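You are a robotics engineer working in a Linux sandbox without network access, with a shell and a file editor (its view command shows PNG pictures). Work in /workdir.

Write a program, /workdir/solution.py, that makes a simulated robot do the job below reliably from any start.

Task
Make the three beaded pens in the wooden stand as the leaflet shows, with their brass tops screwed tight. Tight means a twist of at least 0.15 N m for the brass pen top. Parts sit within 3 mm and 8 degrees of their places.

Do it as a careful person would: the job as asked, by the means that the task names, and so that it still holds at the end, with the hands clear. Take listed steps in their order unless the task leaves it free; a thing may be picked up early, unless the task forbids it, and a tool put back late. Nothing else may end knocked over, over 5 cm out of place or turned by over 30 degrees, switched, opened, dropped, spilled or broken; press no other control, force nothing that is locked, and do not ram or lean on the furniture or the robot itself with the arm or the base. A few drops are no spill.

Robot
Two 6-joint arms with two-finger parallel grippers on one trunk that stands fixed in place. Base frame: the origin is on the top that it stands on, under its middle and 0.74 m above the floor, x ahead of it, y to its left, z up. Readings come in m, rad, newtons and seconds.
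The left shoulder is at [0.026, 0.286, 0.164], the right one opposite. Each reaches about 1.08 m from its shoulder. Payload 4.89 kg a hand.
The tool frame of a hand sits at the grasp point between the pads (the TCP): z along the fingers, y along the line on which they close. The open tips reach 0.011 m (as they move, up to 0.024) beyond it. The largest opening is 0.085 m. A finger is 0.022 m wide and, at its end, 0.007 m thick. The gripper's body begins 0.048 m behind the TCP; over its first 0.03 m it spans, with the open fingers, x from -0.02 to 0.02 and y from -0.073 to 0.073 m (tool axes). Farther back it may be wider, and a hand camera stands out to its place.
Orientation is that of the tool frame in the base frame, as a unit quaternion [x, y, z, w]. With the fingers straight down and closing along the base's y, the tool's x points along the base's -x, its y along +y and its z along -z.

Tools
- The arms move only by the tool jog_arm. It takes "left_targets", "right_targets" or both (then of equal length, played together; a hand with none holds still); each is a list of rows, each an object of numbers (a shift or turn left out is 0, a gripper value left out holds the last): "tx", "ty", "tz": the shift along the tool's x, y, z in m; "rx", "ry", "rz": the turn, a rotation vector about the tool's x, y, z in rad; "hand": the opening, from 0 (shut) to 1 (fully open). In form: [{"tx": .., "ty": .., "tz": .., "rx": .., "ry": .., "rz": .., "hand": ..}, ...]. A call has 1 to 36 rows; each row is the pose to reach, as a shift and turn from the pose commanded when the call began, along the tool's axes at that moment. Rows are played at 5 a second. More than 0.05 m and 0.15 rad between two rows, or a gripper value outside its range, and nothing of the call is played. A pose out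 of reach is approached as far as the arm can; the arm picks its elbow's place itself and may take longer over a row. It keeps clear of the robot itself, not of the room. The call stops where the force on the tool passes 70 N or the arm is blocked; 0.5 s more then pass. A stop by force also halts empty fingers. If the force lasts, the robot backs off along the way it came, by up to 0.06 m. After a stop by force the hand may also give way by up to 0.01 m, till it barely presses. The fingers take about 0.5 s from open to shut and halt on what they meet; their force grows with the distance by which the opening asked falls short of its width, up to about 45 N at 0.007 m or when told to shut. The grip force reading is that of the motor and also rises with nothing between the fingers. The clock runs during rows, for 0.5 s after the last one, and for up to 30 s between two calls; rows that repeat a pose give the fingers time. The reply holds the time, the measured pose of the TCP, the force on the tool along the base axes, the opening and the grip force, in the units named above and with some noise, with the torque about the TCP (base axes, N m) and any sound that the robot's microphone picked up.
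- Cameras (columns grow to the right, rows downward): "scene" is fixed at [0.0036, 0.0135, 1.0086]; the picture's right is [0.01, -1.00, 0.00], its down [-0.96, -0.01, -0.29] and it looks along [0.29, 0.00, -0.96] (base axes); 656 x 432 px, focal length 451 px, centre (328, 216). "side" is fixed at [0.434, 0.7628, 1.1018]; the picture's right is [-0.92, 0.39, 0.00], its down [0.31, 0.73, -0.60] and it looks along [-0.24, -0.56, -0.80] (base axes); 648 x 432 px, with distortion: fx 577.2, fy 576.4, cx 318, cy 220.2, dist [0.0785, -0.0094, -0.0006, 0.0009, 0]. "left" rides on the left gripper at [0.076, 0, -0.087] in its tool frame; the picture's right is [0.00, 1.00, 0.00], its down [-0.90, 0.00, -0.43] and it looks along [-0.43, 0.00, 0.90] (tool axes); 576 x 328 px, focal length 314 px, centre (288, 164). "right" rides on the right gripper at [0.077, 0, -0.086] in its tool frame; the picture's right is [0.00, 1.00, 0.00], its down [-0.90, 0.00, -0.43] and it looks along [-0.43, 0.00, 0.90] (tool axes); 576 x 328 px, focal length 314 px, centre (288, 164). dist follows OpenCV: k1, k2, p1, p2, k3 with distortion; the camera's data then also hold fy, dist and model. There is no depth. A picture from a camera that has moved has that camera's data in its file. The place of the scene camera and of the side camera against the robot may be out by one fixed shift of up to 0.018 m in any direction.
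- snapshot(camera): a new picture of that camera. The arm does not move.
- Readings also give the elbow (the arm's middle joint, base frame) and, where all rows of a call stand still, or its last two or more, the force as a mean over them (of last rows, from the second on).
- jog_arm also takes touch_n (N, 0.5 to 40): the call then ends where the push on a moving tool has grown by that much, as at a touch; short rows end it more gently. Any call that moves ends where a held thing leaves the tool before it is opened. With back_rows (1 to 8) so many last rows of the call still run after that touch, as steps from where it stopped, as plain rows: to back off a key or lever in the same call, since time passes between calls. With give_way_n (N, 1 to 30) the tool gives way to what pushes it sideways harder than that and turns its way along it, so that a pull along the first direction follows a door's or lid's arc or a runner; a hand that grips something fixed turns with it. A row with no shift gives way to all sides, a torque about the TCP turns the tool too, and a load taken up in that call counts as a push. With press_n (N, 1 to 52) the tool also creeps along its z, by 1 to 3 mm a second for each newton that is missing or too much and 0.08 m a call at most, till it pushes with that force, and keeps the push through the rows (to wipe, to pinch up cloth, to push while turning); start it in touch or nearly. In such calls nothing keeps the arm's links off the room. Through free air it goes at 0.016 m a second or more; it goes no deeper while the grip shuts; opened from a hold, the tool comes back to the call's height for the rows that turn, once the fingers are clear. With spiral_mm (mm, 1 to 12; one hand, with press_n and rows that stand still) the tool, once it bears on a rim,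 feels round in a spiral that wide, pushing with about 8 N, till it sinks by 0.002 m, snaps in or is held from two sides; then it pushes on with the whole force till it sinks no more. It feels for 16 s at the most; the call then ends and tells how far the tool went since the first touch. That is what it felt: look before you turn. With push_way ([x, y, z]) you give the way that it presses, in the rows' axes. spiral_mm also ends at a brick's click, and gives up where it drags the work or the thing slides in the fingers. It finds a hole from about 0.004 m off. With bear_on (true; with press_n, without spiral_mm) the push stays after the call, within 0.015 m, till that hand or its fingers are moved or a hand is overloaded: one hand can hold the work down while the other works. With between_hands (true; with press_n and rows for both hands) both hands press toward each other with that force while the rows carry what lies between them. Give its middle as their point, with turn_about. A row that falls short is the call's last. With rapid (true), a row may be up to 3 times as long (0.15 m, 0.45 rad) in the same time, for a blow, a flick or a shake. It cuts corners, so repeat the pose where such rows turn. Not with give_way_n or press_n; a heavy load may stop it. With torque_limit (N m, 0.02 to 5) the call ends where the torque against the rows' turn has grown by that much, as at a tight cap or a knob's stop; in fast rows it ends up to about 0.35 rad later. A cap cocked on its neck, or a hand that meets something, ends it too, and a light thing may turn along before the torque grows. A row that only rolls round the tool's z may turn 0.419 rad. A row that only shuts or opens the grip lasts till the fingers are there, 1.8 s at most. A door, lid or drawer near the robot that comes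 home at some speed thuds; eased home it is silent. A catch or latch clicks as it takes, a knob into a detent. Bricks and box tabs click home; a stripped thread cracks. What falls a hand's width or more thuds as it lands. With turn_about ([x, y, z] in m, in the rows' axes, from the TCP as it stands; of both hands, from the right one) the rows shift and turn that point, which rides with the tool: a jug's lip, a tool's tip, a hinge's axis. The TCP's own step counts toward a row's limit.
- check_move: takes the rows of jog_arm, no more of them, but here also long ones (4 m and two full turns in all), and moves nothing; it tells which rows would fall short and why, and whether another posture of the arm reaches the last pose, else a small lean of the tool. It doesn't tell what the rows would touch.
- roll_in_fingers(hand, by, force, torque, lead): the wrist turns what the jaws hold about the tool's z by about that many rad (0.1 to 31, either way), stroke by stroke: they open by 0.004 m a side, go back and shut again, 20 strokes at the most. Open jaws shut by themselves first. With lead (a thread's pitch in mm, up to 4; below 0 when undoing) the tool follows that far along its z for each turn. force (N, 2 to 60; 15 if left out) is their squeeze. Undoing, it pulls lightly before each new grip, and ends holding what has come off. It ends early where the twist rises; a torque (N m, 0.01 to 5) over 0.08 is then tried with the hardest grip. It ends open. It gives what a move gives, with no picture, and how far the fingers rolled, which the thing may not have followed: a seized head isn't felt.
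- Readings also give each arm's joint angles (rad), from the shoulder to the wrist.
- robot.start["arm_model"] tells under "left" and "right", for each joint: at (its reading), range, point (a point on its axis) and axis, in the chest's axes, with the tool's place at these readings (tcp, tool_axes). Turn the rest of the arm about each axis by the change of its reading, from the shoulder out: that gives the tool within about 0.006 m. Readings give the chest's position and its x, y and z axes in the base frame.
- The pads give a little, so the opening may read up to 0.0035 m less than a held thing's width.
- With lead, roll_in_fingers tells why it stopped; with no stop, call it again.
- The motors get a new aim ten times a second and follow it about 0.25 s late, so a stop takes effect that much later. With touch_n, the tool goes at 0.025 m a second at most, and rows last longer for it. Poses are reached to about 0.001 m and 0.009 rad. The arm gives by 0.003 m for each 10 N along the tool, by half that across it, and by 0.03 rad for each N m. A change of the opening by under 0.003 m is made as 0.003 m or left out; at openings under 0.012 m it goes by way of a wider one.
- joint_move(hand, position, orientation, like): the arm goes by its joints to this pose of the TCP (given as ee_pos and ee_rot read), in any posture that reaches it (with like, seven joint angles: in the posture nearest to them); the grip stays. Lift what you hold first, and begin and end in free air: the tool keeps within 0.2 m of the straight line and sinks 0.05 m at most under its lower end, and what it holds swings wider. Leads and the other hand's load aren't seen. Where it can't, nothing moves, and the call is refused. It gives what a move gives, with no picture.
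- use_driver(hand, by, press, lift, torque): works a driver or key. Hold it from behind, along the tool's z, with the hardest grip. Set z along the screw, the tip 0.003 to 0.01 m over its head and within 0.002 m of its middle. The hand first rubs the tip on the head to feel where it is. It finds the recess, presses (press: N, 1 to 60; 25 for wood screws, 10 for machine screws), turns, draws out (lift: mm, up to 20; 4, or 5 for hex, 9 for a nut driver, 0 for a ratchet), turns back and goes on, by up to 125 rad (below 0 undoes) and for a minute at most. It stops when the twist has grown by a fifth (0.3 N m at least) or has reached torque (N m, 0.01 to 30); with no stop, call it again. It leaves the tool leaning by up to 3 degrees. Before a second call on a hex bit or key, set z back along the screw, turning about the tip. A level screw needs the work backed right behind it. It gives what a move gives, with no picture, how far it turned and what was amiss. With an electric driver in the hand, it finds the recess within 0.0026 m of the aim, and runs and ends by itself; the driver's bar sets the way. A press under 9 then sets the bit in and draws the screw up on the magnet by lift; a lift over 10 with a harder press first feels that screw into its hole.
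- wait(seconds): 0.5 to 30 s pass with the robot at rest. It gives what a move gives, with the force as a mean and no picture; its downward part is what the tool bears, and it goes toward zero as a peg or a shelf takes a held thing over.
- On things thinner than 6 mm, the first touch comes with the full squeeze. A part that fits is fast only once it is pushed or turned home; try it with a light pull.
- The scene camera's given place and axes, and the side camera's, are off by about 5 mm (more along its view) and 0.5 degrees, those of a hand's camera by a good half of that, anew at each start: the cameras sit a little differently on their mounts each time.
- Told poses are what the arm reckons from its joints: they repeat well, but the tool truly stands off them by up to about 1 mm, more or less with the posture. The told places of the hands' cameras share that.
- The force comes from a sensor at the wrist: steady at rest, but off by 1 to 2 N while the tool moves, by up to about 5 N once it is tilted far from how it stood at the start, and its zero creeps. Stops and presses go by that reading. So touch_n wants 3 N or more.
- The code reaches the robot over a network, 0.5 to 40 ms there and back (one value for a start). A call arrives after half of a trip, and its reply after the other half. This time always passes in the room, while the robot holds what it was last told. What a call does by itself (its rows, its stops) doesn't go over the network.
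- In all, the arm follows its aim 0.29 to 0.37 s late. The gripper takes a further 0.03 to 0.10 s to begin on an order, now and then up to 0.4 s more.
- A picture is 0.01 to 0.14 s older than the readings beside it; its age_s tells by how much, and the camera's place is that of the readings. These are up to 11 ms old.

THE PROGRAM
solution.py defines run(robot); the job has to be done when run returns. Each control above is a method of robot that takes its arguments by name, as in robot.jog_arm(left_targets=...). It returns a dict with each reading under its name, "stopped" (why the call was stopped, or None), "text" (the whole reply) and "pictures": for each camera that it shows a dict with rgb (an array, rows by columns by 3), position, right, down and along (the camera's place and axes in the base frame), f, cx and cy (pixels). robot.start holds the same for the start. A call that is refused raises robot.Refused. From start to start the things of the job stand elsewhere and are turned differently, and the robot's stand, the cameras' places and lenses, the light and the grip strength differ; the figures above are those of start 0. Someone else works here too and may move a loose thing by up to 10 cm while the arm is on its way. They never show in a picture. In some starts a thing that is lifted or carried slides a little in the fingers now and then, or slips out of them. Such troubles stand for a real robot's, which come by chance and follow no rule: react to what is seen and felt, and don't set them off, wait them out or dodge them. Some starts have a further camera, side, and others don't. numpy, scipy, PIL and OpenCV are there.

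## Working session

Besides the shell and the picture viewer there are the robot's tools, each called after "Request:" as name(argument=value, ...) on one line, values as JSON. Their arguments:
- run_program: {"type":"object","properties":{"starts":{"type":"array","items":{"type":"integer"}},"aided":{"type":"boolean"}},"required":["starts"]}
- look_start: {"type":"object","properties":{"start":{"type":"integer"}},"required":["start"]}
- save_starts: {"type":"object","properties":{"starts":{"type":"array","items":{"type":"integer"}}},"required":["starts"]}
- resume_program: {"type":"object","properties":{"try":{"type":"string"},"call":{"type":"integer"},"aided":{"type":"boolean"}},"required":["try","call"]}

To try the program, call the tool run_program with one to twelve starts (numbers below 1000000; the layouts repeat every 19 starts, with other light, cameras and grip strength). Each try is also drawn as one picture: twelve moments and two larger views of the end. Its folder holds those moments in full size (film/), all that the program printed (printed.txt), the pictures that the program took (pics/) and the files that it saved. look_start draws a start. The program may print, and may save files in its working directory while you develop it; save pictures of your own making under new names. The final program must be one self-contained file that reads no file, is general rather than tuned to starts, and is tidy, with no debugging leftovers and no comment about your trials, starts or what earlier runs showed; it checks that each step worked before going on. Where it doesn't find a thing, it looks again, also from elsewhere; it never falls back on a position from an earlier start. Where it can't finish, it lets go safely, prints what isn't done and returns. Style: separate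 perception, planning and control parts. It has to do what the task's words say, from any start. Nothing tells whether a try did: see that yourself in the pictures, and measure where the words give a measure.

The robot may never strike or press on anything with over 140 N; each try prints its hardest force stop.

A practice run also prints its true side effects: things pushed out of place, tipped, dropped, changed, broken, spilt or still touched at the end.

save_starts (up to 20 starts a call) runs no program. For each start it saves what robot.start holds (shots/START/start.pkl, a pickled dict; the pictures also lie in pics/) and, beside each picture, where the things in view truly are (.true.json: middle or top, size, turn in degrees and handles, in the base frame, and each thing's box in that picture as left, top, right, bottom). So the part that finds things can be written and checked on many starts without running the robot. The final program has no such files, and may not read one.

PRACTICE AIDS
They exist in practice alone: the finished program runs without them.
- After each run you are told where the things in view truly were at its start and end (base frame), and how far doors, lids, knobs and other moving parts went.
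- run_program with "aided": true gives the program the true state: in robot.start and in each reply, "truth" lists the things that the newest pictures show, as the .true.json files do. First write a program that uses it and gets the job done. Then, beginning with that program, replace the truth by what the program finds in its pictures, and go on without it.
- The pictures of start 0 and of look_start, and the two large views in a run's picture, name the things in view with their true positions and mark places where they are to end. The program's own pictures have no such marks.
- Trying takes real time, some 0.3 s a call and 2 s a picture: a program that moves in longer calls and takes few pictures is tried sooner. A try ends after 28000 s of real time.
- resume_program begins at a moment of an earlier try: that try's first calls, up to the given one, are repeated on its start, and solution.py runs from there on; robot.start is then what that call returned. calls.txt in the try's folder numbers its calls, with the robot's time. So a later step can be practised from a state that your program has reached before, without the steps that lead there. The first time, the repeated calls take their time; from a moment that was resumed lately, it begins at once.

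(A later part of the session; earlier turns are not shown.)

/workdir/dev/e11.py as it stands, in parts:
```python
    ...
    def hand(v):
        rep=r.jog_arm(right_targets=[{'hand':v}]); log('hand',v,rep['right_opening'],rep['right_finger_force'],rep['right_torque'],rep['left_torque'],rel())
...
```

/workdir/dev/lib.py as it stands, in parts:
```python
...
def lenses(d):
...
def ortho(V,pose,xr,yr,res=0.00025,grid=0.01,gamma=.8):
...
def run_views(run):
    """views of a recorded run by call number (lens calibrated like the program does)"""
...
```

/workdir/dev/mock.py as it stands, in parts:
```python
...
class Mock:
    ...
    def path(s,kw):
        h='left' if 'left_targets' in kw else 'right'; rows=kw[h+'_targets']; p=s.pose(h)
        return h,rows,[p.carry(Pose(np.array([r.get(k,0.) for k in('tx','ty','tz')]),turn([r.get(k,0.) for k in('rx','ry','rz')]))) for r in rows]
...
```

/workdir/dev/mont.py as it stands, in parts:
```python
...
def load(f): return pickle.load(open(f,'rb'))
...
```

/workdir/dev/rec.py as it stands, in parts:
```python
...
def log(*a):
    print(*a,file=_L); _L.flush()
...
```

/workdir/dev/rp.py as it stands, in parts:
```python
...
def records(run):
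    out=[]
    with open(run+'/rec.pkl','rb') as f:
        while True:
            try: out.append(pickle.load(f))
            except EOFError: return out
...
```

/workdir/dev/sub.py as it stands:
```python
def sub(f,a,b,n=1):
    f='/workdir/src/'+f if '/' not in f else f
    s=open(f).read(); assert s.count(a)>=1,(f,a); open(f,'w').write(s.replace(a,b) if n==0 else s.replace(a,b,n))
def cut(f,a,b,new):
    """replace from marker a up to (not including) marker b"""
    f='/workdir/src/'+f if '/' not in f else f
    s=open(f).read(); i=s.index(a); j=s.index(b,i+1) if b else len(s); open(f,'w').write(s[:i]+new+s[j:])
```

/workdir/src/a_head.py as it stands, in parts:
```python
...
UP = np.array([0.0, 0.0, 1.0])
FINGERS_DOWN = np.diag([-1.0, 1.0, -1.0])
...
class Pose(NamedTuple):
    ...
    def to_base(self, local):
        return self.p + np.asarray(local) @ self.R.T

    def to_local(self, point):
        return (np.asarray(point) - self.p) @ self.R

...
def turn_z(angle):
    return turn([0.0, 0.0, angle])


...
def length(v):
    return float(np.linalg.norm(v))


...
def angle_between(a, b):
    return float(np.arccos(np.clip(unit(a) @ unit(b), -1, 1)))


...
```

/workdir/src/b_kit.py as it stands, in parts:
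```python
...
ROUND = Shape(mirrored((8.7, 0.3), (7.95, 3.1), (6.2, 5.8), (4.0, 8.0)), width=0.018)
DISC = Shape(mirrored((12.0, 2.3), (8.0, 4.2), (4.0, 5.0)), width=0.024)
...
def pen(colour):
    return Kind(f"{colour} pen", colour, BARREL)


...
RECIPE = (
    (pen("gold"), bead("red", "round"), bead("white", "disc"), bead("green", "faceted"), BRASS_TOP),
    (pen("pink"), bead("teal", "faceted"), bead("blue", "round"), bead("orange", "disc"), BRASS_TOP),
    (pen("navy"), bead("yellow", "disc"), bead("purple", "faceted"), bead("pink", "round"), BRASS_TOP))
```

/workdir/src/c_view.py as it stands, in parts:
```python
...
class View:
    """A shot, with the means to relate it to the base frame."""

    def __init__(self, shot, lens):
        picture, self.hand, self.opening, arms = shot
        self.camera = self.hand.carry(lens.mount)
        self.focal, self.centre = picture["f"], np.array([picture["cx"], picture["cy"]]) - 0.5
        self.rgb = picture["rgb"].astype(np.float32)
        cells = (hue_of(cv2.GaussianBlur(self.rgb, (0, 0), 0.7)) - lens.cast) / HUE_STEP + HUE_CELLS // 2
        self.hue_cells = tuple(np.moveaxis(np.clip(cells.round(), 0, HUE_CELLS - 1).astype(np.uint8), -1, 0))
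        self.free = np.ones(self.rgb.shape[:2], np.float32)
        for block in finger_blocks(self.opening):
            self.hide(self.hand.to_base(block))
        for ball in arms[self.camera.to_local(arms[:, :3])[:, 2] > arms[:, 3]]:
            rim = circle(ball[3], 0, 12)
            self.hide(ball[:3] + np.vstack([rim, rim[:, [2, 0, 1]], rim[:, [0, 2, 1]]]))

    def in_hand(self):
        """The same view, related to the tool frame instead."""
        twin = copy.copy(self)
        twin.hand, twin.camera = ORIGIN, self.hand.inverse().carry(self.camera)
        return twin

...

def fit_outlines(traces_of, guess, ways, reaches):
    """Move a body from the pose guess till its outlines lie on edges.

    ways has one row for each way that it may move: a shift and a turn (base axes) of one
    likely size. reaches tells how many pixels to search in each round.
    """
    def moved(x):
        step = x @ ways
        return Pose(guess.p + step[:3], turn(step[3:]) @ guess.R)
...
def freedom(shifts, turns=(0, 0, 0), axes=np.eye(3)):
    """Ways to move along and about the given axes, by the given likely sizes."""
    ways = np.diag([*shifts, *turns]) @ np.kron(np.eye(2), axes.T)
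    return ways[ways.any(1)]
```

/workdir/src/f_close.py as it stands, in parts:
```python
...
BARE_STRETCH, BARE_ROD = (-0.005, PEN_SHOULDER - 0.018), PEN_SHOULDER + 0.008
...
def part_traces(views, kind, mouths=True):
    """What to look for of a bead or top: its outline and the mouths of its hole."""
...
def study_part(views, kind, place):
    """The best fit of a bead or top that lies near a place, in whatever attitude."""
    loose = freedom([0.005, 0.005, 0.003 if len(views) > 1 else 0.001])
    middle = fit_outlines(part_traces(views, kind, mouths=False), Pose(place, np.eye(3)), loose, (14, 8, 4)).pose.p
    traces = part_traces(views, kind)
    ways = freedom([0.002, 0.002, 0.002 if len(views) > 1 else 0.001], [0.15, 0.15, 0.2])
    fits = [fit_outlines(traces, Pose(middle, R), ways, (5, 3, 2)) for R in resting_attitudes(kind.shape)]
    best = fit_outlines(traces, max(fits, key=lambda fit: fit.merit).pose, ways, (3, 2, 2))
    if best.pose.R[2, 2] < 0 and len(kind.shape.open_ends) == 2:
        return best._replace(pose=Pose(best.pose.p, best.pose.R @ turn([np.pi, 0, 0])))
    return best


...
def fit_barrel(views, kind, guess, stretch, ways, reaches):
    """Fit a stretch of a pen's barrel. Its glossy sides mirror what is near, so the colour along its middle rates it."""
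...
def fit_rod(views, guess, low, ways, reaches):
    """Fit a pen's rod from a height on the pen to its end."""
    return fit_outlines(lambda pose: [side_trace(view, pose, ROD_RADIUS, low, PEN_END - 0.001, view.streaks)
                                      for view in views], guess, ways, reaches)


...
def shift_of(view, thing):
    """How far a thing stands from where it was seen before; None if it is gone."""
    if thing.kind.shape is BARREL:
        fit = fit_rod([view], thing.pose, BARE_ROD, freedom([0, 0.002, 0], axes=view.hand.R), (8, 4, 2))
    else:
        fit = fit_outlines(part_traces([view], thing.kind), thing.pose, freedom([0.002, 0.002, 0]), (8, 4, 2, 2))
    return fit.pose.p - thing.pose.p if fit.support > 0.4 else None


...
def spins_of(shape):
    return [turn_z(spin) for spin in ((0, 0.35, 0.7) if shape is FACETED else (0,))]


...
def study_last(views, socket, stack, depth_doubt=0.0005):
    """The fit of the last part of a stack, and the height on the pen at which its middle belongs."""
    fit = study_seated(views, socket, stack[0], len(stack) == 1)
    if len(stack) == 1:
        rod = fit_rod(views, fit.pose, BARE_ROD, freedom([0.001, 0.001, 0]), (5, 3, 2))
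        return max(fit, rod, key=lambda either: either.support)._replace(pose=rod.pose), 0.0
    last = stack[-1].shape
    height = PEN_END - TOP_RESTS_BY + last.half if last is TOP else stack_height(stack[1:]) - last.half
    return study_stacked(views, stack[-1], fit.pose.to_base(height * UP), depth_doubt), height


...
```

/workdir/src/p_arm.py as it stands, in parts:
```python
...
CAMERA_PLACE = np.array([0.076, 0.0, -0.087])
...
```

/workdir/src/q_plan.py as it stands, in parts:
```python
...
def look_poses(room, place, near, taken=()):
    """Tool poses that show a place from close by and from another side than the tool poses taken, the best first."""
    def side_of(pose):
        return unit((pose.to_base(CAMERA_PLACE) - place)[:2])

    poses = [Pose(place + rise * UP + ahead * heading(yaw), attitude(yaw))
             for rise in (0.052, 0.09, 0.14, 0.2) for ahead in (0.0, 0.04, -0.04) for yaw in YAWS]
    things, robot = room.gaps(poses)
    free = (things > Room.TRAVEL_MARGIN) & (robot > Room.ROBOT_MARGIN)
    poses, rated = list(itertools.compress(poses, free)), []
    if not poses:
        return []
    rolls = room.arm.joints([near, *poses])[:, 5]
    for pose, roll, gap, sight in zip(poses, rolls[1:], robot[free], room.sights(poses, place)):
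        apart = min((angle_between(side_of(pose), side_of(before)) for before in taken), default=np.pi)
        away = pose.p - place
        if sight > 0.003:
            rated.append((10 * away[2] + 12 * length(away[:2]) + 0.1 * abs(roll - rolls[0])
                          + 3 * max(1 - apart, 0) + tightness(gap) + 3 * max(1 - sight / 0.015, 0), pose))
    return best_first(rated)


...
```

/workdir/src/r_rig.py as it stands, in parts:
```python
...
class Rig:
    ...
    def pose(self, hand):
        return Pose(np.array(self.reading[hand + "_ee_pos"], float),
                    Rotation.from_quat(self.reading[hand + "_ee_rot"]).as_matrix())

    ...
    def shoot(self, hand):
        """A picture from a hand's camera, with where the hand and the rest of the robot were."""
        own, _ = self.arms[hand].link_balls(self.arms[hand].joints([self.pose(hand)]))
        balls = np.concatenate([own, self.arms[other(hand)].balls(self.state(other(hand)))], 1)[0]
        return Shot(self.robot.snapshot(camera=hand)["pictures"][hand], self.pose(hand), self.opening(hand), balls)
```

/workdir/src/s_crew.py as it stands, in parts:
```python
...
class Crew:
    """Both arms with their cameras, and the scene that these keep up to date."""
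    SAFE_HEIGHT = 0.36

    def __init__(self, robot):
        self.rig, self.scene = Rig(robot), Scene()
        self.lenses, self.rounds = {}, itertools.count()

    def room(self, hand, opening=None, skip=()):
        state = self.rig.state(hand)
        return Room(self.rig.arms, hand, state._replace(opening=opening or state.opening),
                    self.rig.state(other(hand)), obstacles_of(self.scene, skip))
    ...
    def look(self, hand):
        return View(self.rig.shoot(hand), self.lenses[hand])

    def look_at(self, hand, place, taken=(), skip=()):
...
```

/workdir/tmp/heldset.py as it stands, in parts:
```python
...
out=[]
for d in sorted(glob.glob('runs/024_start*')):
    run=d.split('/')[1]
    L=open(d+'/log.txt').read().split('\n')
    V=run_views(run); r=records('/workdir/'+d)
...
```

View /workdir/tmp/a.png

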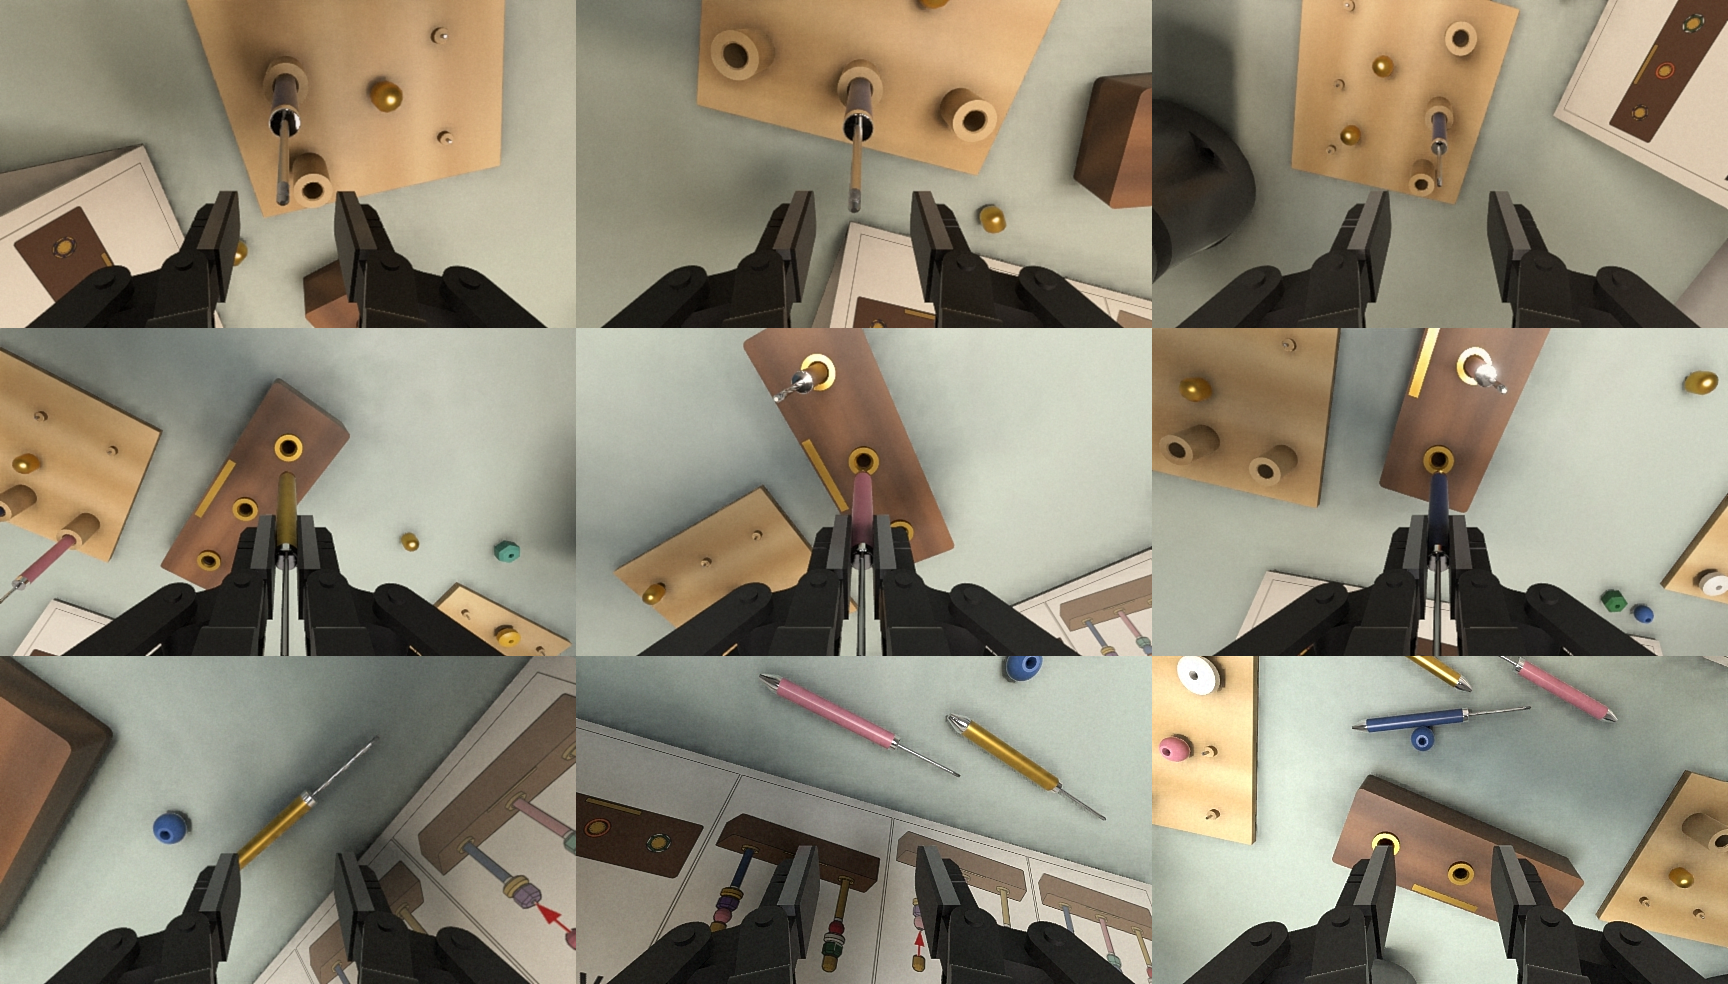

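```bash
cd /workdir; cat > tmp/penset.py <<'E'
import sys; sys.path.insert(0,'dev')
from lib import *
import re,glob,pickle
for d in sorted(glob.glob('runs/024_start*')):
    run=d.split('/')[1]
    L=open(d+'/log.txt').read().split('\n'); V=run_views(run); cur=None
    for l in L:
        m=re.search(r'#(\d+) t\d+ study_pen (\w+) pen \[(.*?)\] tilt \S+ sup (\S+)',l)
        if m:
            n=int(m[1]); i=V.numbers.index(n); p=np.array(m[3].split(),float)/1000; cur=(m[2],p)
            if m[2]!='gold': print(run,n,m[2],m[4],[round(np.degrees(angle_between(V[k].camera.p-p,UP))) for k in V.numbers[i-1:i+1]])
        m=re.search(r'#(\d+) t\d+ shift_of (.*)',l)
        if m and cur:
            v=V[int(m[1])]; kind=pen(cur[0]); G=Pose(cur[1],np.eye(3)); cur=None
            w=freedom([0, 0.002, 0], axes=v.hand.R)
            r=fit_rod([v],G,BARE_ROD,w,(8,4,2)); b=fit_barrel([v],kind,G,BARE_STRETCH,w,(8,4,2))
            print('      shift',kind.colour,'rod %.2f %.1f  barrel %.2f %.1f'%(r.support,1000*(r.pose.p-G.p)@v.hand.R[:,1],b.support,1000*(b.pose.p-G.p)@v.hand.R[:,1]),m[2][:50])
E
python3 tmp/penset.py | awk '/shift/{ if ($4<0.6||$7<0.6) print; next} $4<0.97'
```

```text
024_start0 101 pink 0.80 [13, 40]
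      shift pink rod 0.58 -0.0  barrel 0.89 0.1 [-0.0 0.1 0.0] ERR[-0.2 -0.0 0.5] ttilt 0
      shift navy rod 0.53 -0.0  barrel 0.85 0.2 [-0.0 0.0 -0.0] ERR[-0.1 -0.4 0.5] ttilt 0
024_start14 57 pink 0.96 [42, 41]
      shift navy rod 0.50 -0.2  barrel 0.92 -0.8 [-0.2 -0.1 0.0] ERR[-0.1 -0.2 0.5] ttilt 0
      shift pink rod 0.83 -0.1  barrel 0.26 0.4 [0.1 -0.0 0.0] ERR[0.3 0.1 0.5] ttilt 0
024_start16 83 navy 0.82 [13, 15]
024_start17 59 pink 0.96 [41, 41]
      shift pink rod 0.44 -0.0  barrel 0.92 0.1 [-0.0 0.0 -0.0] ERR[0.1 -0.1 0.5] ttilt 0
024_start17 85 navy 0.93 [41, 41]
024_start18 59 pink 0.96 [41, 41]
      shift pink rod 0.54 0.0  barrel 0.93 0.0 [0.0 -0.0 0.0] ERR[-0.5 -0.2 0.5] ttilt 0
024_start18 85 navy 0.92 [41, 41]
      shift navy rod 0.50 0.4  barrel 0.91 0.6 [0.5 0.0 0.0] ERR[-0.2 -0.3 0.5] ttilt 0
024_start2 59 pink 0.73 [39, 14]
      shift pink rod 0.84 0.4  barrel 0.23 0.2 [-0.1 0.0 -0.0] ERR[0.5 0.3 0.5] ttilt 0
024_start2 85 navy 0.05 [12, 13]
024_start2 93 navy 0.26 [12, 16]
024_start2 137 navy 0.43 [12, 13]
024_start2 140 navy 0.56 [13, 14]
      shift navy rod 0.27 -1.0  barrel 0.92 -0.4 None
024_start2 197 navy 0.55 [12, 14]
024_start3 57 pink 0.96 [41, 40]
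      shift navy rod 0.48 0.1  barrel 0.90 0.4 [0.2 0.0 0.0] ERR[0.2 -0.3 0.5] ttilt 0
024_start4 56 pink 0.96 [40, 40]
      shift pink rod 0.48 -0.2  barrel 0.92 -0.3 [-0.2 0.1 -0.0] ERR[0.2 -0.4 0.5] ttilt 0
      shift navy rod 0.26 -0.2  barrel 0.91 0.2 None
      shift navy rod 0.47 -0.5  barrel 0.55 -0.3 [0.4 -0.0 -0.0] ERR[0.1 0.3 0.5] ttilt 0
024_start5 57 pink 0.95 [40, 41]
      shift pink rod 0.39 0.1  barrel 0.92 0.1 None
024_start7 57 pink 0.96 [41, 41]
      shift pink rod 0.57 0.1  barrel 0.93 0.2 [0.1 -0.0 -0.0] ERR[-0.2 -0.1 0.5] ttilt 0
024_start7 83 navy 0.90 [40, 41]
      shift navy rod 0.20 -0.7  barrel 0.96 -0.1 None
      shift navy rod 0.59 0.1  barrel 0.42 0.0 [0.0 -0.0 -0.0] ERR[-0.1 0.1 0.5] ttilt 0
      shift navy rod 0.34 -2.0  barrel 0.89 0.6 None
      shift navy rod 0.56 -0.2  barrel 0.06 -0.1 [0.3 -0.1 0.0] ERR[0.8 0.4 0.5] ttilt 0
```

```bash
cd /workdir; python3 - <<'E'
import sys; sys.path.insert(0,'dev')
from sub import sub,cut
sub('src/c_view.py','''    """A shot, with the means to relate it to the base frame."""

    def __init__(self, shot, lens):''','''    """A shot, with the means to relate it to the base frame. The fingers are masked, and the arms up to a depth."""

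    def __init__(self, shot, lens, depth=np.inf):''')
sub('src/c_view.py','''        for ball in arms[self.camera.to_local(arms[:, :3])[:, 2] > arms[:, 3]]:''','''        fronts = self.camera.to_local(arms[:, :3])[:, 2] - arms[:, 3]
        for ball in arms[(fronts > 0) & (fronts < depth)]:''')
sub('src/s_crew.py','''    SAFE_HEIGHT = 0.36
''','''    SAFE_HEIGHT, CLOSE_RANGE = 0.36, 0.25
''')
sub('src/s_crew.py','''        return View(self.rig.shoot(hand), self.lenses[hand])
''','''        return View(self.rig.shoot(hand), self.lenses[hand], self.CLOSE_RANGE)
''')
sub('src/q_plan.py','''        away = pose.p - place
        if sight > 0.003:
            rated.append((10 * away[2] + 12 * length(away[:2]) + 0.1 * abs(roll - rolls[0])
''','''        away, slant = pose.p - place, angle_between(pose.to_base(CAMERA_PLACE) - place, UP)
        if sight > 0.003:
            rated.append((10 * away[2] + 12 * length(away[:2]) + 6 * max(0.4 - slant, 0) + 0.1 * abs(roll - rolls[0])
''')
sub('src/f_close.py','''        fit = fit_rod([view], thing.pose, BARE_ROD, freedom([0, 0.002, 0], axes=view.hand.R), (8, 4, 2))
''','''        ways = freedom([0, 0.002, 0], axes=view.hand.R)
        fit = max(fit_rod([view], thing.pose, BARE_ROD, ways, (8, 4, 2)),
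                  fit_barrel([view], thing.kind, thing.pose, BARE_STRETCH, ways, (8, 4, 2)), key=support_of)
''')
sub('src/c_view.py','''def fit_outlines(''','''def support_of(fit):
    return fit.support


def merit_of(fit):
    return fit.merit


def fit_outlines(''')
s=open('src/f_close.py').read()
s=s.replace('key=lambda fit: fit.merit','key=merit_of').replace('key=lambda either: either.support','key=support_of')
open('src/f_close.py','w').write(s)
E
cat > tmp/held2.py <<'E'
import sys; sys.path.insert(0,'dev')
from lib import *
import pickle
H=pickle.load(open('tmp/heldset.pkl','rb')); RV={}; res=[]
for o in H:
    if 'pen' in o['name']: continue
    if o['run'] not in RV: RV={o['run']:run_views(o['run'])}
    V=RV[o['run']]; kind=[k for p in RECIPE for k in p if k.name==o['name']][0]; shape=kind.shape
    if o['pitch']>0.1: continue
    views=[V[o['pair'][1]].in_hand()]
    R0=FINGERS_DOWN
    ways = freedom([0.003, 0.0005, 0.003], [0.1 if shape in (ROUND, DISC) else 0.02, 0.12, 0.2])
    f=max((fit_outlines(part_traces(views, kind), Pose(o['was'], R0 @ spin), ways,(10, 5, 3, 2, 2)) for spin in spins_of(shape)), key=merit_of)
    t=o['truth'][1][0]; slid=np.abs(t-o['was'])[2]>0.0013
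    ref=t if slid else o['was']
    res.append((o['run'],o['name'],*(1000*(f.pose.p-ref)),f.support,slid))
import collections
for key in ('round','disc','faceted','top'):
    a=np.array([r[2:6] for r in res if key in r[1]]); print(key,len(a),'mean',a.mean(0).round(2),'sd',a.std(0).round(2),'max z',a[:,2].min().round(1),a[:,2].max().round(1))
for nm in sorted({r[1] for r in res}):
    print(nm,[round(r[4],1) for r in res if r[1]==nm][:14])
print([r for r in res if r[-1]])
E
python3 tmp/held2.py
```

```text
round 32 mean [ 1.9   0.01 -2.32  0.81] sd [0.71 0.07 0.81 0.08] max z -3.8 -0.8
disc 32 mean [ 0.56  0.01 -0.78  0.9 ] sd [0.37 0.09 0.33 0.04] max z -1.4 0.1
faceted 27 mean [ 0.96 -0.02 -1.07  0.92] sd [0.43 0.08 0.49 0.04] max z -1.9 0.1
top 30 mean [-0.38 -0.    0.58  0.93] sd [0.33 0.04 0.33 0.05] max z 0.0 1.3
blue round bead [np.float64(-3.8), np.float64(-2.0), np.float64(-3.4), np.float64(-2.6), np.float64(-0.8), np.float64(-1.3), np.float64(-2.5), np.float64(-2.8), np.float64(-1.2), np.float64(-3.5)]
brass top [np.float64(0.4), np.float64(0.3), np.float64(0.7), np.float64(0.6), np.float64(0.8), np.float64(1.0), np.float64(0.2), np.float64(0.7), np.float64(1.1), np.float64(0.0), np.float64(0.6), np.float64(0.5), np.float64(0.4), np.float64(0.6)]
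green faceted bead [np.float64(-0.8), np.float64(-0.4), np.float64(-1.6), np.float64(-0.7), np.float64(-1.7), np.float64(-1.2), np.float64(-1.2), np.float64(-0.8), np.float64(-0.7)]
orange disc bead [np.float64(-0.4), np.float64(-0.3), np.float64(-0.2), np.float64(-1.1), np.float64(-0.8), np.float64(-0.4), np.float64(-0.8), np.float64(-0.9), np.float64(-0.4), np.float64(0.1), np.float64(-0.5)]
pink round bead [np.float64(-3.3), np.float64(-2.6), np.float64(-1.9), np.float64(-1.2), np.float64(-3.1), np.float64(-1.9), np.float64(-2.3), np.float64(-3.0), np.float64(-3.6), np.float64(-2.4), np.float64(-2.4)]
purple faceted bead [np.float64(-1.5), np.float64(-1.3), np.float64(-1.6), np.float64(-1.0), np.float64(-0.4), np.float64(-0.5), np.float64(-0.7), np.float64(-1.1)]
red round bead [np.float64(-3.2), np.float64(-1.4), np.float64(-2.2), np.float64(-1.9), np.float64(-1.2), np.float64(-2.2), np.float64(-0.8), np.float64(-2.5), np.float64(-2.8), np.float64(-2.1), np.float64(-2.0)]
teal faceted bead [np.float64(-1.6), np.float64(-1.6), np.float64(-0.6), np.float64(-1.0), np.float64(0.1), np.float64(-0.9), np.float64(-1.6), np.float64(-1.3), np.float64(-1.9), np.float64(-1.3)]
white disc bead [np.float64(-0.9), np.float64(-1.2), np.float64(-1.0), np.float64(-1.0), np.float64(-0.8), np.float64(-0.3), np.float64(-1.0), np.float64(-1.0), np.float64(-0.6), np.float64(-1.0), np.float64(-0.9)]
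yellow disc bead [np.float64(-1.1), np.float64(-0.9), np.float64(-0.6), np.float64(-0.9), np.float64(-1.4), np.float64(-0.9), np.float64(-1.1), np.float64(-0.8), np.float64(-0.8), np.float64(-0.8)]
[('024_start1', 'orange disc bead', np.float64(-0.3488966898443982), np.float64(0.44412772841659837), np.float64(-0.3793887092738597), 0.8525064596972851, np.True_), ('024_start7', 'teal faceted bead', np.float64(1.6766717171444294), np.float64(-0.27804374115516045), np.float64(-1.9242176194503284), 0.9360708607645478, np.True_), ('024_start9', 'green faceted bead', np.float64(0.6351637636773777), np.float64(-0.3102144419053124), np.float64(-0.6676528892494565), 0.9005500186654531, np.True_)]
```

```bash
cd /workdir; python3 - <<'E'
import sys; sys.path.insert(0,'dev')
from lib import *
V=run_views('024_start0'); ims=[]
for n,c,yaw in ((87,(0.361,0.053),165),(90,(0.361,0.053),165),(157,(0.363,-0.057),169),(160,(0.363,-0.057),169),(209,(0.319,0.005),-159),(206,(0.319,0.005),-159)):
    t=[t for t in V[n].truth if 'beadable' in t['name'] and length(np.array(t['centre'][:2])-c)<0.01]; print(t[0]['centre'],t[0]['yaw'])
    P=Pose(np.array(t[0]['centre']),turn_z(np.radians(t[0]['yaw'])))
    ims.append(ortho(V[n],P,(-0.08,0.08),(-0.012,0.012),res=0.000125,grid=0.01))
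cv2.imwrite('tmp/a.png',np.vstack(ims)[...,::-1])
E
```

```text
[0.361, 0.053, 0.005] 165.0
[0.361, 0.053, 0.005] 165.0
[0.363, -0.057, 0.005] 169.0
[0.363, -0.057, 0.005] 169.0
[0.319, 0.005, 0.005] -159.0
[0.319, 0.005, 0.005] -159.0
```

View /workdir/tmp/a.png

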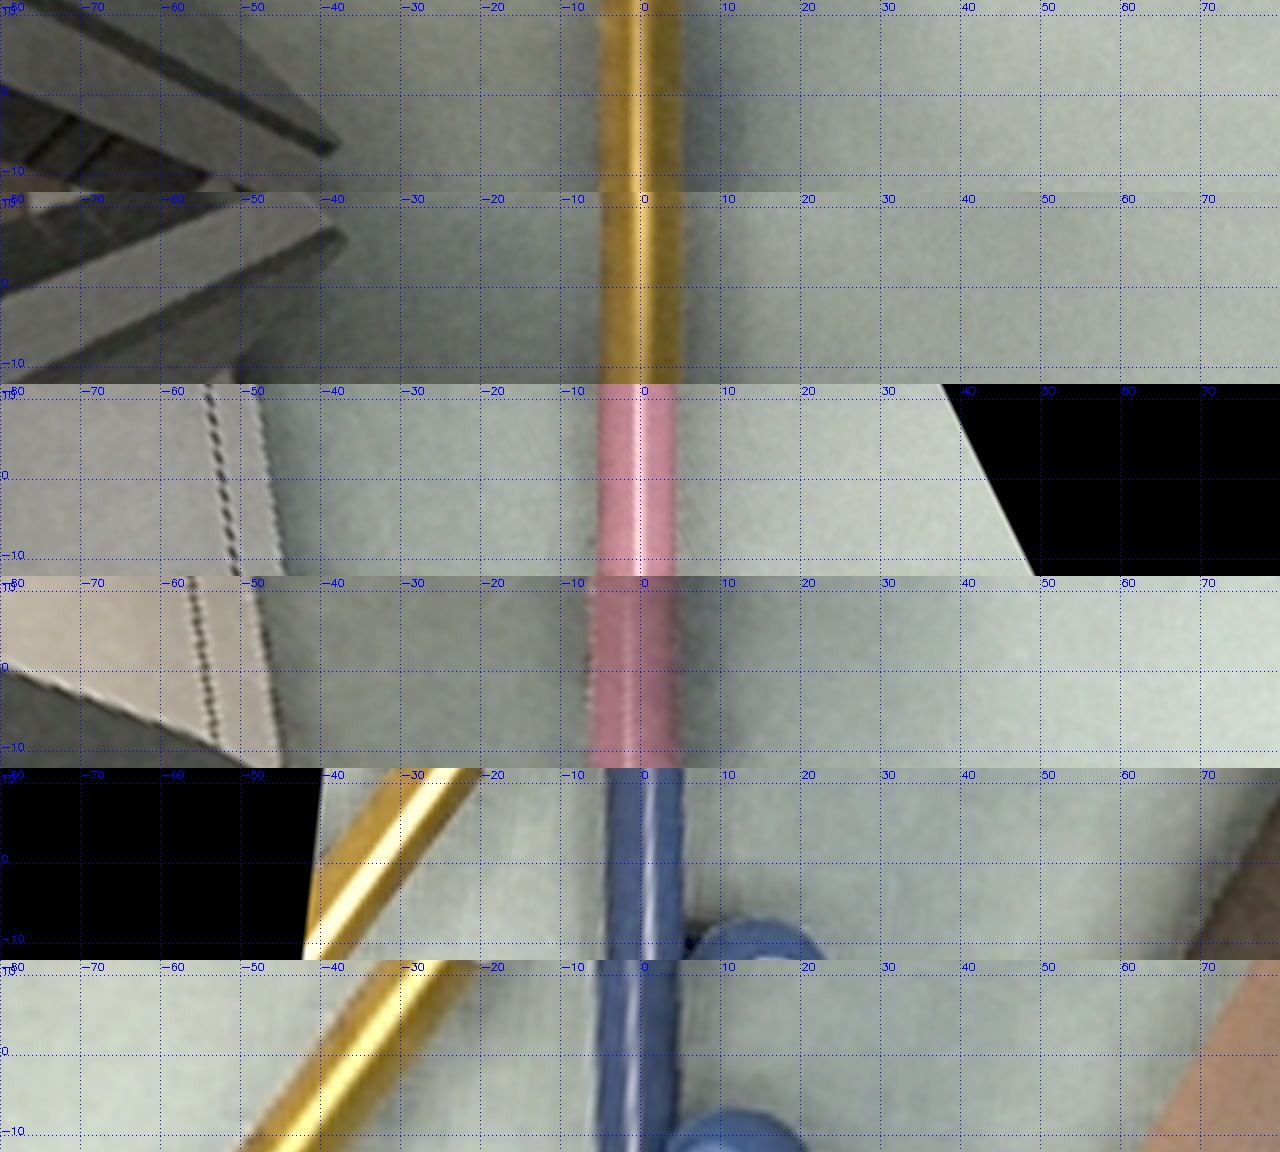

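```bash
cd /workdir; python3 - <<'E'
import sys; sys.path.insert(0,'dev')
from lib import *
V=run_views('024_start0'); ims=[]
for n,c,yaw in ((87,(0.361,0.053),165),(93,(0.361,0.053),165),(157,(0.363,-0.057),169),(160,(0.363,-0.057),169),(209,(0.319,0.005),-159)):
    t=[t for t in V[n].truth if 'beadable' in t['name'] and length(np.array(t['centre'][:2])-c)<0.01]
    P=Pose(np.array(t[0]['centre']),turn_z(np.radians(t[0]['yaw']+90)))
    ims.append(ortho(V[n],P,(-0.075,0.075),(-0.009,0.009),res=0.000125,grid=0.01))
cv2.imwrite('tmp/a.png',np.vstack(ims)[...,::-1])
E
```

```text
(no output)
```

View /workdir/tmp/a.png

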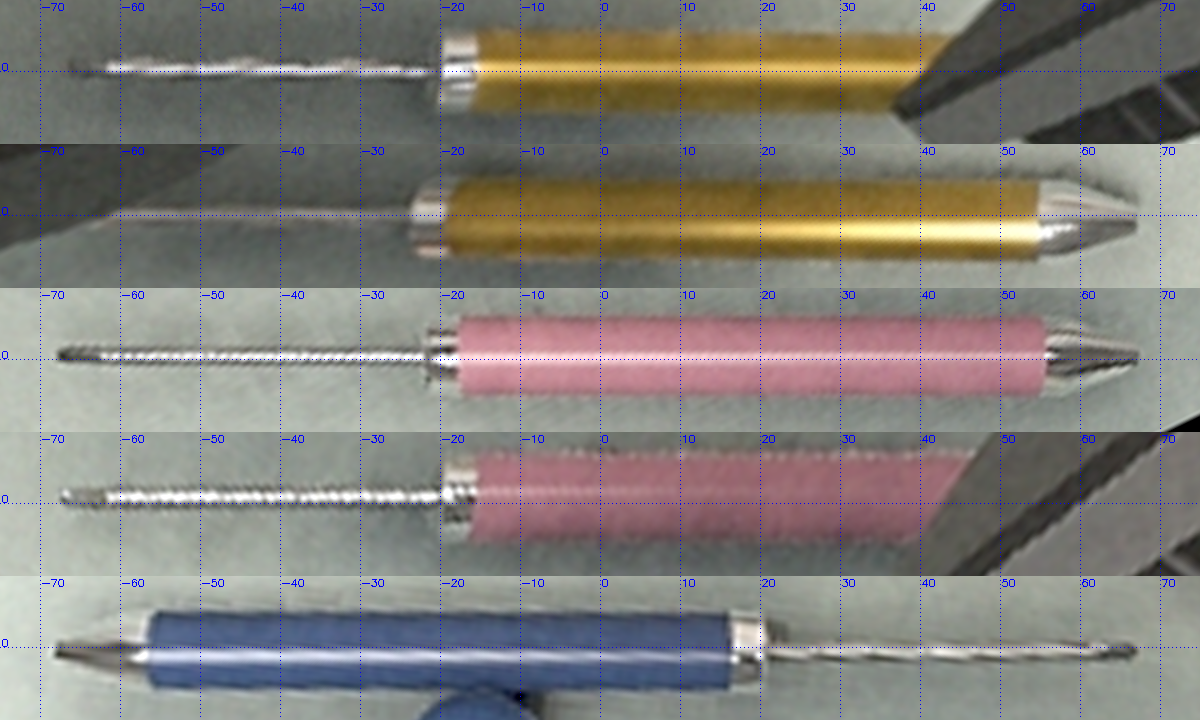

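```bash
cd /workdir; grep -n -E "^  #(3[7-9][0-9]|4[0-9][0-9]|5[0-4][0-9]) " runs/024_start3/log.txt | grep -v -E "fit_stand|study_rod|study_last|reaches" | cut -c1-170 | head -70; sed -n 1,60p src/p_arm.py
```

```text
162:  #374 t613 study_held was [-0.2 0.0 17.7] now [-0.5 0.0 17.7] tilt 176.8 sup 0.95 hits 47 ERR[0.2 0.3 -0.4] ttilt 0
166:  #377 t619 feel_along right went 6.4 of 7.5 z 166.7 off [0.5 -0.3] F [-0.5, 0.2, 2.6] 
168:  #380 t622 add DONE brass top cpu 74
170:  #387 t634 study_part brass top n2 [243.2 -137.8 7.7] tilt 86.9 sup 0.68 hits 71 ERR[0.2 0.2 -0.3] ttilt 87
172:  #390 t638 shift_of [-0.2 -0.2 0.0] ERR[0.1 0.0 -0.0] ttilt 87
173:  #392 t642 feel_along right went 34.4 of 34.0 z 27.0 off [-0.3 -0.7] F [0.1, 0.3, 0.3] 
174:  #394 t645 take right opening 15.7
175:  #397 t655 feel_along right went 30.4 of 32.0 z 27.8 off [-0.2 0.5] F [2.2, 2.4, -0.7] stopped in row 16 
176:  #399 t658 set_down 
178:  #406 t669 study_part brass top n2 [291.9 -92.8 10.7] tilt 100.6 sup 0.60 hits 41 ERR[1.9 -0.8 1.7] ttilt 123
180:  #409 t678 shift_of [-0.3 0.2 0.0] ERR[1.7 -0.6 -0.6] ttilt 123
181:  #411 t682 feel_along right went 34.4 of 34.0 z 26.7 off [-0.7 -0.1] F [1.9, 2.1, -0.8] 
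182:  #413 t685 take right opening 16.0
183:  #416 t695 feel_along right went 30.1 of 32.0 z 25.0 off [-0.1 -0.8] F [2.0, 2.4, -0.1] stopped in row 16 
184:  #418 t698 set_down 
186:  #425 t712 study_part brass top n2 [319.5 -80.4 8.8] tilt 160.5 sup 0.81 hits 93 ERR[0.5 -0.4 0.8] ttilt 159
188:  #428 t718 shift_of [-0.1 0.1 0.0] ERR[0.4 -0.3 0.8] ttilt 159
189:  #430 t722 feel_along right went 34.4 of 34.0 z 27.1 off [0.3 0.4] F [-0.2, -0.1, 0.2] 
190:  #432 t726 take right opening 16.0
191:  #435 t735 feel_along right went 30.3 of 32.0 z 24.8 off [0.1 0.2] F [1.9, 2.2, 0.2] stopped in row 16 
192:  #437 t738 set_down 
194:  #444 t751 study_part brass top n2 [321.6 -61.9 7.8] tilt 87.3 sup 0.68 hits 61 ERR[-0.4 0.1 -0.2] ttilt 87
196:  #447 t758 shift_of [0.0 -0.1 0.0] ERR[-0.3 -0.1 -0.0] ttilt 87
197:  #449 t762 feel_along right went 34.3 of 34.0 z 26.9 off [-1.0 -0.1] F [-0.4, -0.2, 0.9] 
198:  #451 t765 take right opening 15.7
199:  #454 t773 feel_along right went 30.4 of 32.0 z 24.7 off [0.1 -0.2] F [1.9, 2.1, 0.1] stopped in row 15 
200:  #456 t776 set_down 
201:  #456 t776 add TROUBLE the brass top could not be set upright
203:  #493 t818 take_in 10 views; brass top [316.0 -272.0], brass top [324.0 -44.0]
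207:  #501 t835 recount 1 -> 4
208:  #501 t835 regroup 
210:  #509 t852 study_part brass top n2 [316.8 -272.1 16.2] tilt 0.2 sup 0.89 hits 62 ERR[-0.2 -0.1 0.2] ttilt 0
212:  #512 t855 shift_of [0.2 0.0 0.0] ERR[0.0 -0.0 0.3] ttilt 0
213:  #514 t859 feel_along right went 33.7 of 34.0 z 34.5 off [0.1 -0.0] F [-0.2, 0.6, 0.0] 
214:  #516 t862 take right opening 15.7
215:  #522 t872 study_held was [-0.1 -0.0 18.3] now [-0.1 -0.0 18.3] tilt 177.2 sup 0.88 hits 41 ERR[-0.4 -0.3 0.2] ttilt 0
219:  #525 t878 feel_along right went 6.7 of 7.5 z 167.2 off [0.2 -0.3] F [-0.1, 0.6, 2.4] 
221:  #528 t881 add DONE brass top cpu 98
223:  #537 t899 study_part brass top n2 [322.7 -44.7 7.6] tilt 4.8 sup 0.85 hits 57 ERR[-0.3 0.3 -0.4] ttilt 0
225:  #542 t910 shift_of [0.5 -0.2 0.0] ERR[0.2 0.1 0.7] ttilt 0
226:  #544 t915 feel_along right went 34.2 of 34.0 z 26.4 off [0.4 0.2] F [0.5, 0.2, -0.2] 
227:  #546 t918 take right opening 16.0
# =============================================================================
# Planning: the robot's shape
# =============================================================================

MAX_OPENING = 0.0853
PAD_HALF_WIDTH = 0.011
CAMERA_PLACE = np.array([0.076, 0.0, -0.087])


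def tip_reach(opening):
    """How far the finger tips stand beyond the TCP; they swing forward as they shut."""
    swing = 0.037 - (MAX_OPENING - opening) / 2
    return np.sqrt(0.0575 ** 2 - swing ** 2) - 0.033


def ball_row(a, b, radius, count):
    """Balls (x, y, z, radius) spread evenly from a to b."""
    return np.column_stack([np.linspace(a, b, count), np.full(count, radius)])


def hand_balls(opening):
    """Balls that cover the gripper and its camera, in the tool frame."""
    gap, tip = opening / 2, tip_reach(opening)
    knuckle = np.array([0.056 + 0.14 * gap, -0.058 - 0.6 * gap])
    heel = np.array([gap + 0.022, tip - 0.044])
    finger = []
    for z in (0.0035, 0.009, 0.016, 0.024, 0.032):
        finger.append(ball_row([-0.008, gap + 0.0035, tip - z], [0.008, gap + 0.0035, tip - z], 0.004, 4))
    for z in (0.011, 0.019, 0.028):
        finger.append(ball_row([-0.006, gap + 0.008, tip - z], [0.006, gap + 0.008, tip - z], 0.006, 2))
    for x in (-0.009, 0.009):
        finger.append(ball_row([x, *heel], [x, *knuckle], 0.011, 5))
        finger.append(ball_row([x, gap + 0.012, tip - 0.043], [x, 0.020, -0.062], 0.011, 3))
    finger = np.vstack(finger)
    return np.vstack([
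        finger, finger * [1, -1, 1, 1],
        ball_row([0, -0.026, -0.076], [0, 0.026, -0.076], 0.024, 3),
        ball_row([0, 0, -0.115], [0, 0, -0.295], 0.044, 7),
        ball_row([-0.040, 0, -0.092], [-0.040, 0, -0.102], 0.026, 2),
        ball_row([0.046, 0, -0.114], [0.062, 0, -0.106], 0.010, 2),
        [[0.082, 0, -0.095, 0.024]]])


def carried(balls, poses):
    """Tool-frame balls at each of the poses."""
    P, R = np.array([q.p for q in poses]), np.array([q.R for q in poses])
    centres = P[:, None] + balls[:, :3] @ R.transpose(0, 2, 1)
    return np.concatenate([centres, np.broadcast_to(balls[:, 3:], centres.shape[:2] + (1,))], 2)


class HandState(NamedTuple):
    """What a hand is like: where, how far open, and balls that cover its load (tool frame)."""
    pose: Pose
    opening: float
    load: np.ndarray = np.empty((0, 4))


class Arm:
    """Kinematics of one arm in its working posture: elbow up, wrist reaching forward."""
    FOOT_BALLS = 4
```

```bash
cd /workdir; cat > tmp/top3.py <<'E'
import sys; sys.path.insert(0,'dev')
from lib import *
run,a,b=sys.argv[1],int(sys.argv[2]),int(sys.argv[3])
r=records('/workdir/runs/'+run); last=r[0][2]
for i,(n,kw,rep) in enumerate(r):
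    if isinstance(rep,dict) and 'left_ee_pos' in rep: last=rep
    if a<=i<=b and n=='jog_arm':
        h='left' if 'left_targets' in kw else 'right'
        P=Pose(np.array(last[h+'_ee_pos']),Rotation.from_quat(last[h+'_ee_rot']).as_matrix())
        ts=[t for t in rep['truth'] if 'top' in t['name']]
        if not ts: continue
        t=min(ts,key=lambda t:length(np.array(t['centre'])-P.p))
        if length(np.array(t['centre'])-P.p)<0.03:
            print(i,h,np.round(1000*P.p,1),'pitch %.0f'%np.degrees(np.arcsin(-P.R[2,0]*-1)),'o',last[h+'_opening'],'local',np.round(1000*P.to_local(t['centre']),1),t['centre'],'tilt',t['tilt'],t['foot_top_z'])
E
python3 tmp/top3.py 024_start3 388 460; python3 tmp/top3.py 024_start2 380 700 | grep -v "tilt [0-4] "|head -20; grep -E "reaches brass" runs/024_start3/log.txt | head
```

```text
392 right [ 244.7 -131.8   27. ] pitch 0 o 0.0239 local [ 6.4  0.7 19. ] [0.243, -0.138, 0.008] tilt 87 [-0.003, 0.019]
393 right [ 244.7 -131.7   26.9] pitch 0 o 0.0157 local [ 6.3 -0.3 18.9] [0.244, -0.138, 0.008] tilt 87 [-0.003, 0.019]
394 right [ 243.9 -132.1   67.8] pitch 0 o 0.0157 local [ 6.  -0.1 18.8] [0.243, -0.138, 0.049] tilt 87 [0.037, 0.06]
396 right [ 306.  -106.3   58.1] pitch -45 o 0.0157 local [ 6.7 -0.1 18.9] [0.3, -0.1, 0.04] tilt 43 [0.027, 0.054]
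397 right [ 305.7 -106.4   27.8] pitch -45 o 0.0157 local [ 6.   0.3 19.1] [0.299, -0.1, 0.01] tilt 43 [-0.003, 0.023]
398 right [ 305.7 -106.4   27.8] pitch -45 o 0.0275 local [-1.2  0.3 27.8] [0.291, -0.092, 0.009] tilt 120 [-0.004, 0.022]
411 right [ 297.9 -101.3   26.7] pitch 36 o 0.0236 local [-0.6 -0.8 21.5] [0.29, -0.092, 0.009] tilt 123 [-0.005, 0.022]
412 right [ 297.9 -101.3   26.6] pitch 36 o 0.016 local [-0.4  0.5 21.5] [0.291, -0.091, 0.009] tilt 124 [-0.005, 0.022]
413 right [ 297.4 -100.2   67.4] pitch 36 o 0.016 local [-0.7 -0.5 21. ] [0.29, -0.091, 0.05] tilt 124 [0.036, 0.063]
415 right [328.2 -94.5  55. ] pitch -45 o 0.016 local [-1.3  0.4 21.1] [0.32, -0.081, 0.041] tilt 155 [0.029, 0.052]
416 right [328.8 -93.6  25. ] pitch -45 o 0.016 local [-0.5  0.  21.7] [0.321, -0.08, 0.01] tilt 155 [-0.001, 0.022]
417 right [328.7 -93.6  24.9] pitch -45 o 0.0275 local [-4.3  0.9 26.8] [0.317, -0.075, 0.009] tilt 163 [-0.003, 0.02]
430 right [319.9 -74.6  27.1] pitch 9 o 0.0236 local [ 2.5  0.  19.7] [0.319, -0.08, 0.008] tilt 159 [-0.003, 0.02]
431 right [319.9 -74.5  27.2] pitch 9 o 0.016 local [ 2.6 -0.  19.8] [0.319, -0.08, 0.008] tilt 159 [-0.003, 0.02]
432 right [320.8 -74.5  68.2] pitch 9 o 0.016 local [ 2.6 -0.1 19.8] [0.32, -0.08, 0.049] tilt 159 [0.038, 0.061]
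434 right [325.5 -70.   54.3] pitch -45 o 0.016 local [ 2.7 -0.3 18.9] [0.32, -0.06, 0.039] tilt 106 [0.026, 0.051]
435 right [325.6 -70.1  24.8] pitch -45 o 0.016 local [ 3.  -0.2 19.3] [0.32, -0.06, 0.009] tilt 106 [-0.004, 0.022]
436 right [325.6 -70.1  24.7] pitch -45 o 0.0281 local [ 5.6 -1.  18. ] [0.322, -0.062, 0.008] tilt 86 [-0.003, 0.019]
449 right [319.6 -58.6  26.9] pitch 9 o 0.0236 local [ 1.2 -0.1 19.3] [0.322, -0.062, 0.008] tilt 87 [-0.003, 0.019]
450 right [319.6 -58.6  26.9] pitch 9 o 0.0157 local [ 1.2 -0.1 19.3] [0.322, -0.062, 0.008] tilt 87 [-0.003, 0.019]
451 right [320.2 -59.5  66.7] pitch 9 o 0.0157 local [ 1.   0.4 19.1] [0.322, -0.063, 0.048] tilt 87 [0.037, 0.059]
453 right [326.6 -51.2  56.2] pitch -45 o 0.0157 local [ 0.8  0.1 19.2] [0.32, -0.04, 0.042] tilt 34 [0.029, 0.055]
454 right [326.7 -51.2  24.7] pitch -45 o 0.0157 local [ 0.4  0.1 18.9] [0.32, -0.04, 0.011] tilt 34 [-0.002, 0.023]
455 right [326.6 -51.3  24.7] pitch -45 o 0.0275 local [ 6.7 -0.1 16.9] [0.323, -0.045, 0.008] tilt 0 [0.0, 0.017]
484 left [ 351.  -182.2   26.2] pitch 36 o 0.0245 local [-3.1 -0.6 20.2] [0.358, -0.176, 0.008] tilt 87 [-0.003, 0.019]
485 left [ 350.9 -182.3   26.4] pitch 36 o 0.0157 local [-3.1 -0.6 20.5] [0.358, -0.176, 0.008] tilt 87 [-0.003, 0.019]
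486 left [ 351.3 -182.7   67. ] pitch 36 o 0.0157 local [-2.8  0.2 20.2] [0.359, -0.177, 0.049] tilt 87 [0.038, 0.06]
488 left [340.2 -43.9  55.1] pitch -45 o 0.0157 local [-2.2 -0.2 20.6] [0.34, -0.06, 0.042] tilt 7 [0.033, 0.052]
489 left [340.  -42.6  25.1] pitch -45 o 0.0157 local [-3.1 -0.  20.1] [0.34, -0.059, 0.013] tilt 7 [0.003, 0.022]
509 left [230.8  10.  233.7] pitch -0 o 0.0157 local [-0.7  0.2 18.7] [0.23, 0.01, 0.215] tilt 5 [0.206, 0.224]
512 left [230.8   9.3 191.3] pitch 0 o 0.0157 local [-0.8 -0.3 18.3] [0.23, 0.009, 0.173] tilt 5 [0.163, 0.182]
514 left [228.9   8.9 180.7] pitch 5 o 0.0157 local [-0.2 -0.1 18.8] [0.23, 0.01, 0.162] tilt 10 [0.152, 0.172]
515 left [228.9   9.9 173.1] pitch 5 o 0.0157 local [-0.1 -0.1 18.2] [0.23, 0.011, 0.155] tilt 10 [0.145, 0.165]
546 left [252.1 -52.4 179.5] pitch 6 o 0.016 local [-0.1  0.1 16.6] [0.253, -0.051, 0.163] tilt 6 [0.153, 0.172]
547 left [252.2 -52.6 172.1] pitch 6 o 0.016 local [-0.  -0.2 17.2] [0.253, -0.051, 0.155] tilt 6 [0.146, 0.164]
548 left [252.2 -52.9 166.6] pitch 6 o 0.016 local [ 0.3 -0.3 16.7] [0.253, -0.051, 0.15] tilt 6 [0.141, 0.159]
578 left [ 272.  -112.5  180.8] pitch 5 o 0.016 local [ 0.3  0.4 17.9] [0.274, -0.112, 0.163] tilt 5 [0.153, 0.172]
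579 left [ 273.  -111.5  173.3] pitch 5 o 0.016 local [ 0.7 -0.5 18.4] [0.275, -0.11, 0.155] tilt 5 [0.146, 0.164]
580 left [ 272.1 -112.8  167.8] pitch 5 o 0.016 local [ 0.3  0.1 17.9] [0.274, -0.112, 0.15] tilt 5 [0.141, 0.159]
  #352 t576 reaches brass top 466 right cost 0.3
  #361 t594 reaches brass top 468 right cost 0.3
  #380 t622 reaches brass top 35 right cost 2.1
  #387 t634 reaches brass top 56 right cost 5.1
  #399 t658 reaches brass top 650 right cost 0.2
  #406 t669 reaches brass top 70 right cost 1.8
  #418 t698 reaches brass top 843 right cost 0.1
  #425 t712 reaches brass top 194 right cost 8.1
  #437 t738 reaches brass top 754 right cost 0.1
  #444 t751 reaches brass top 110 right cost 3.0
```

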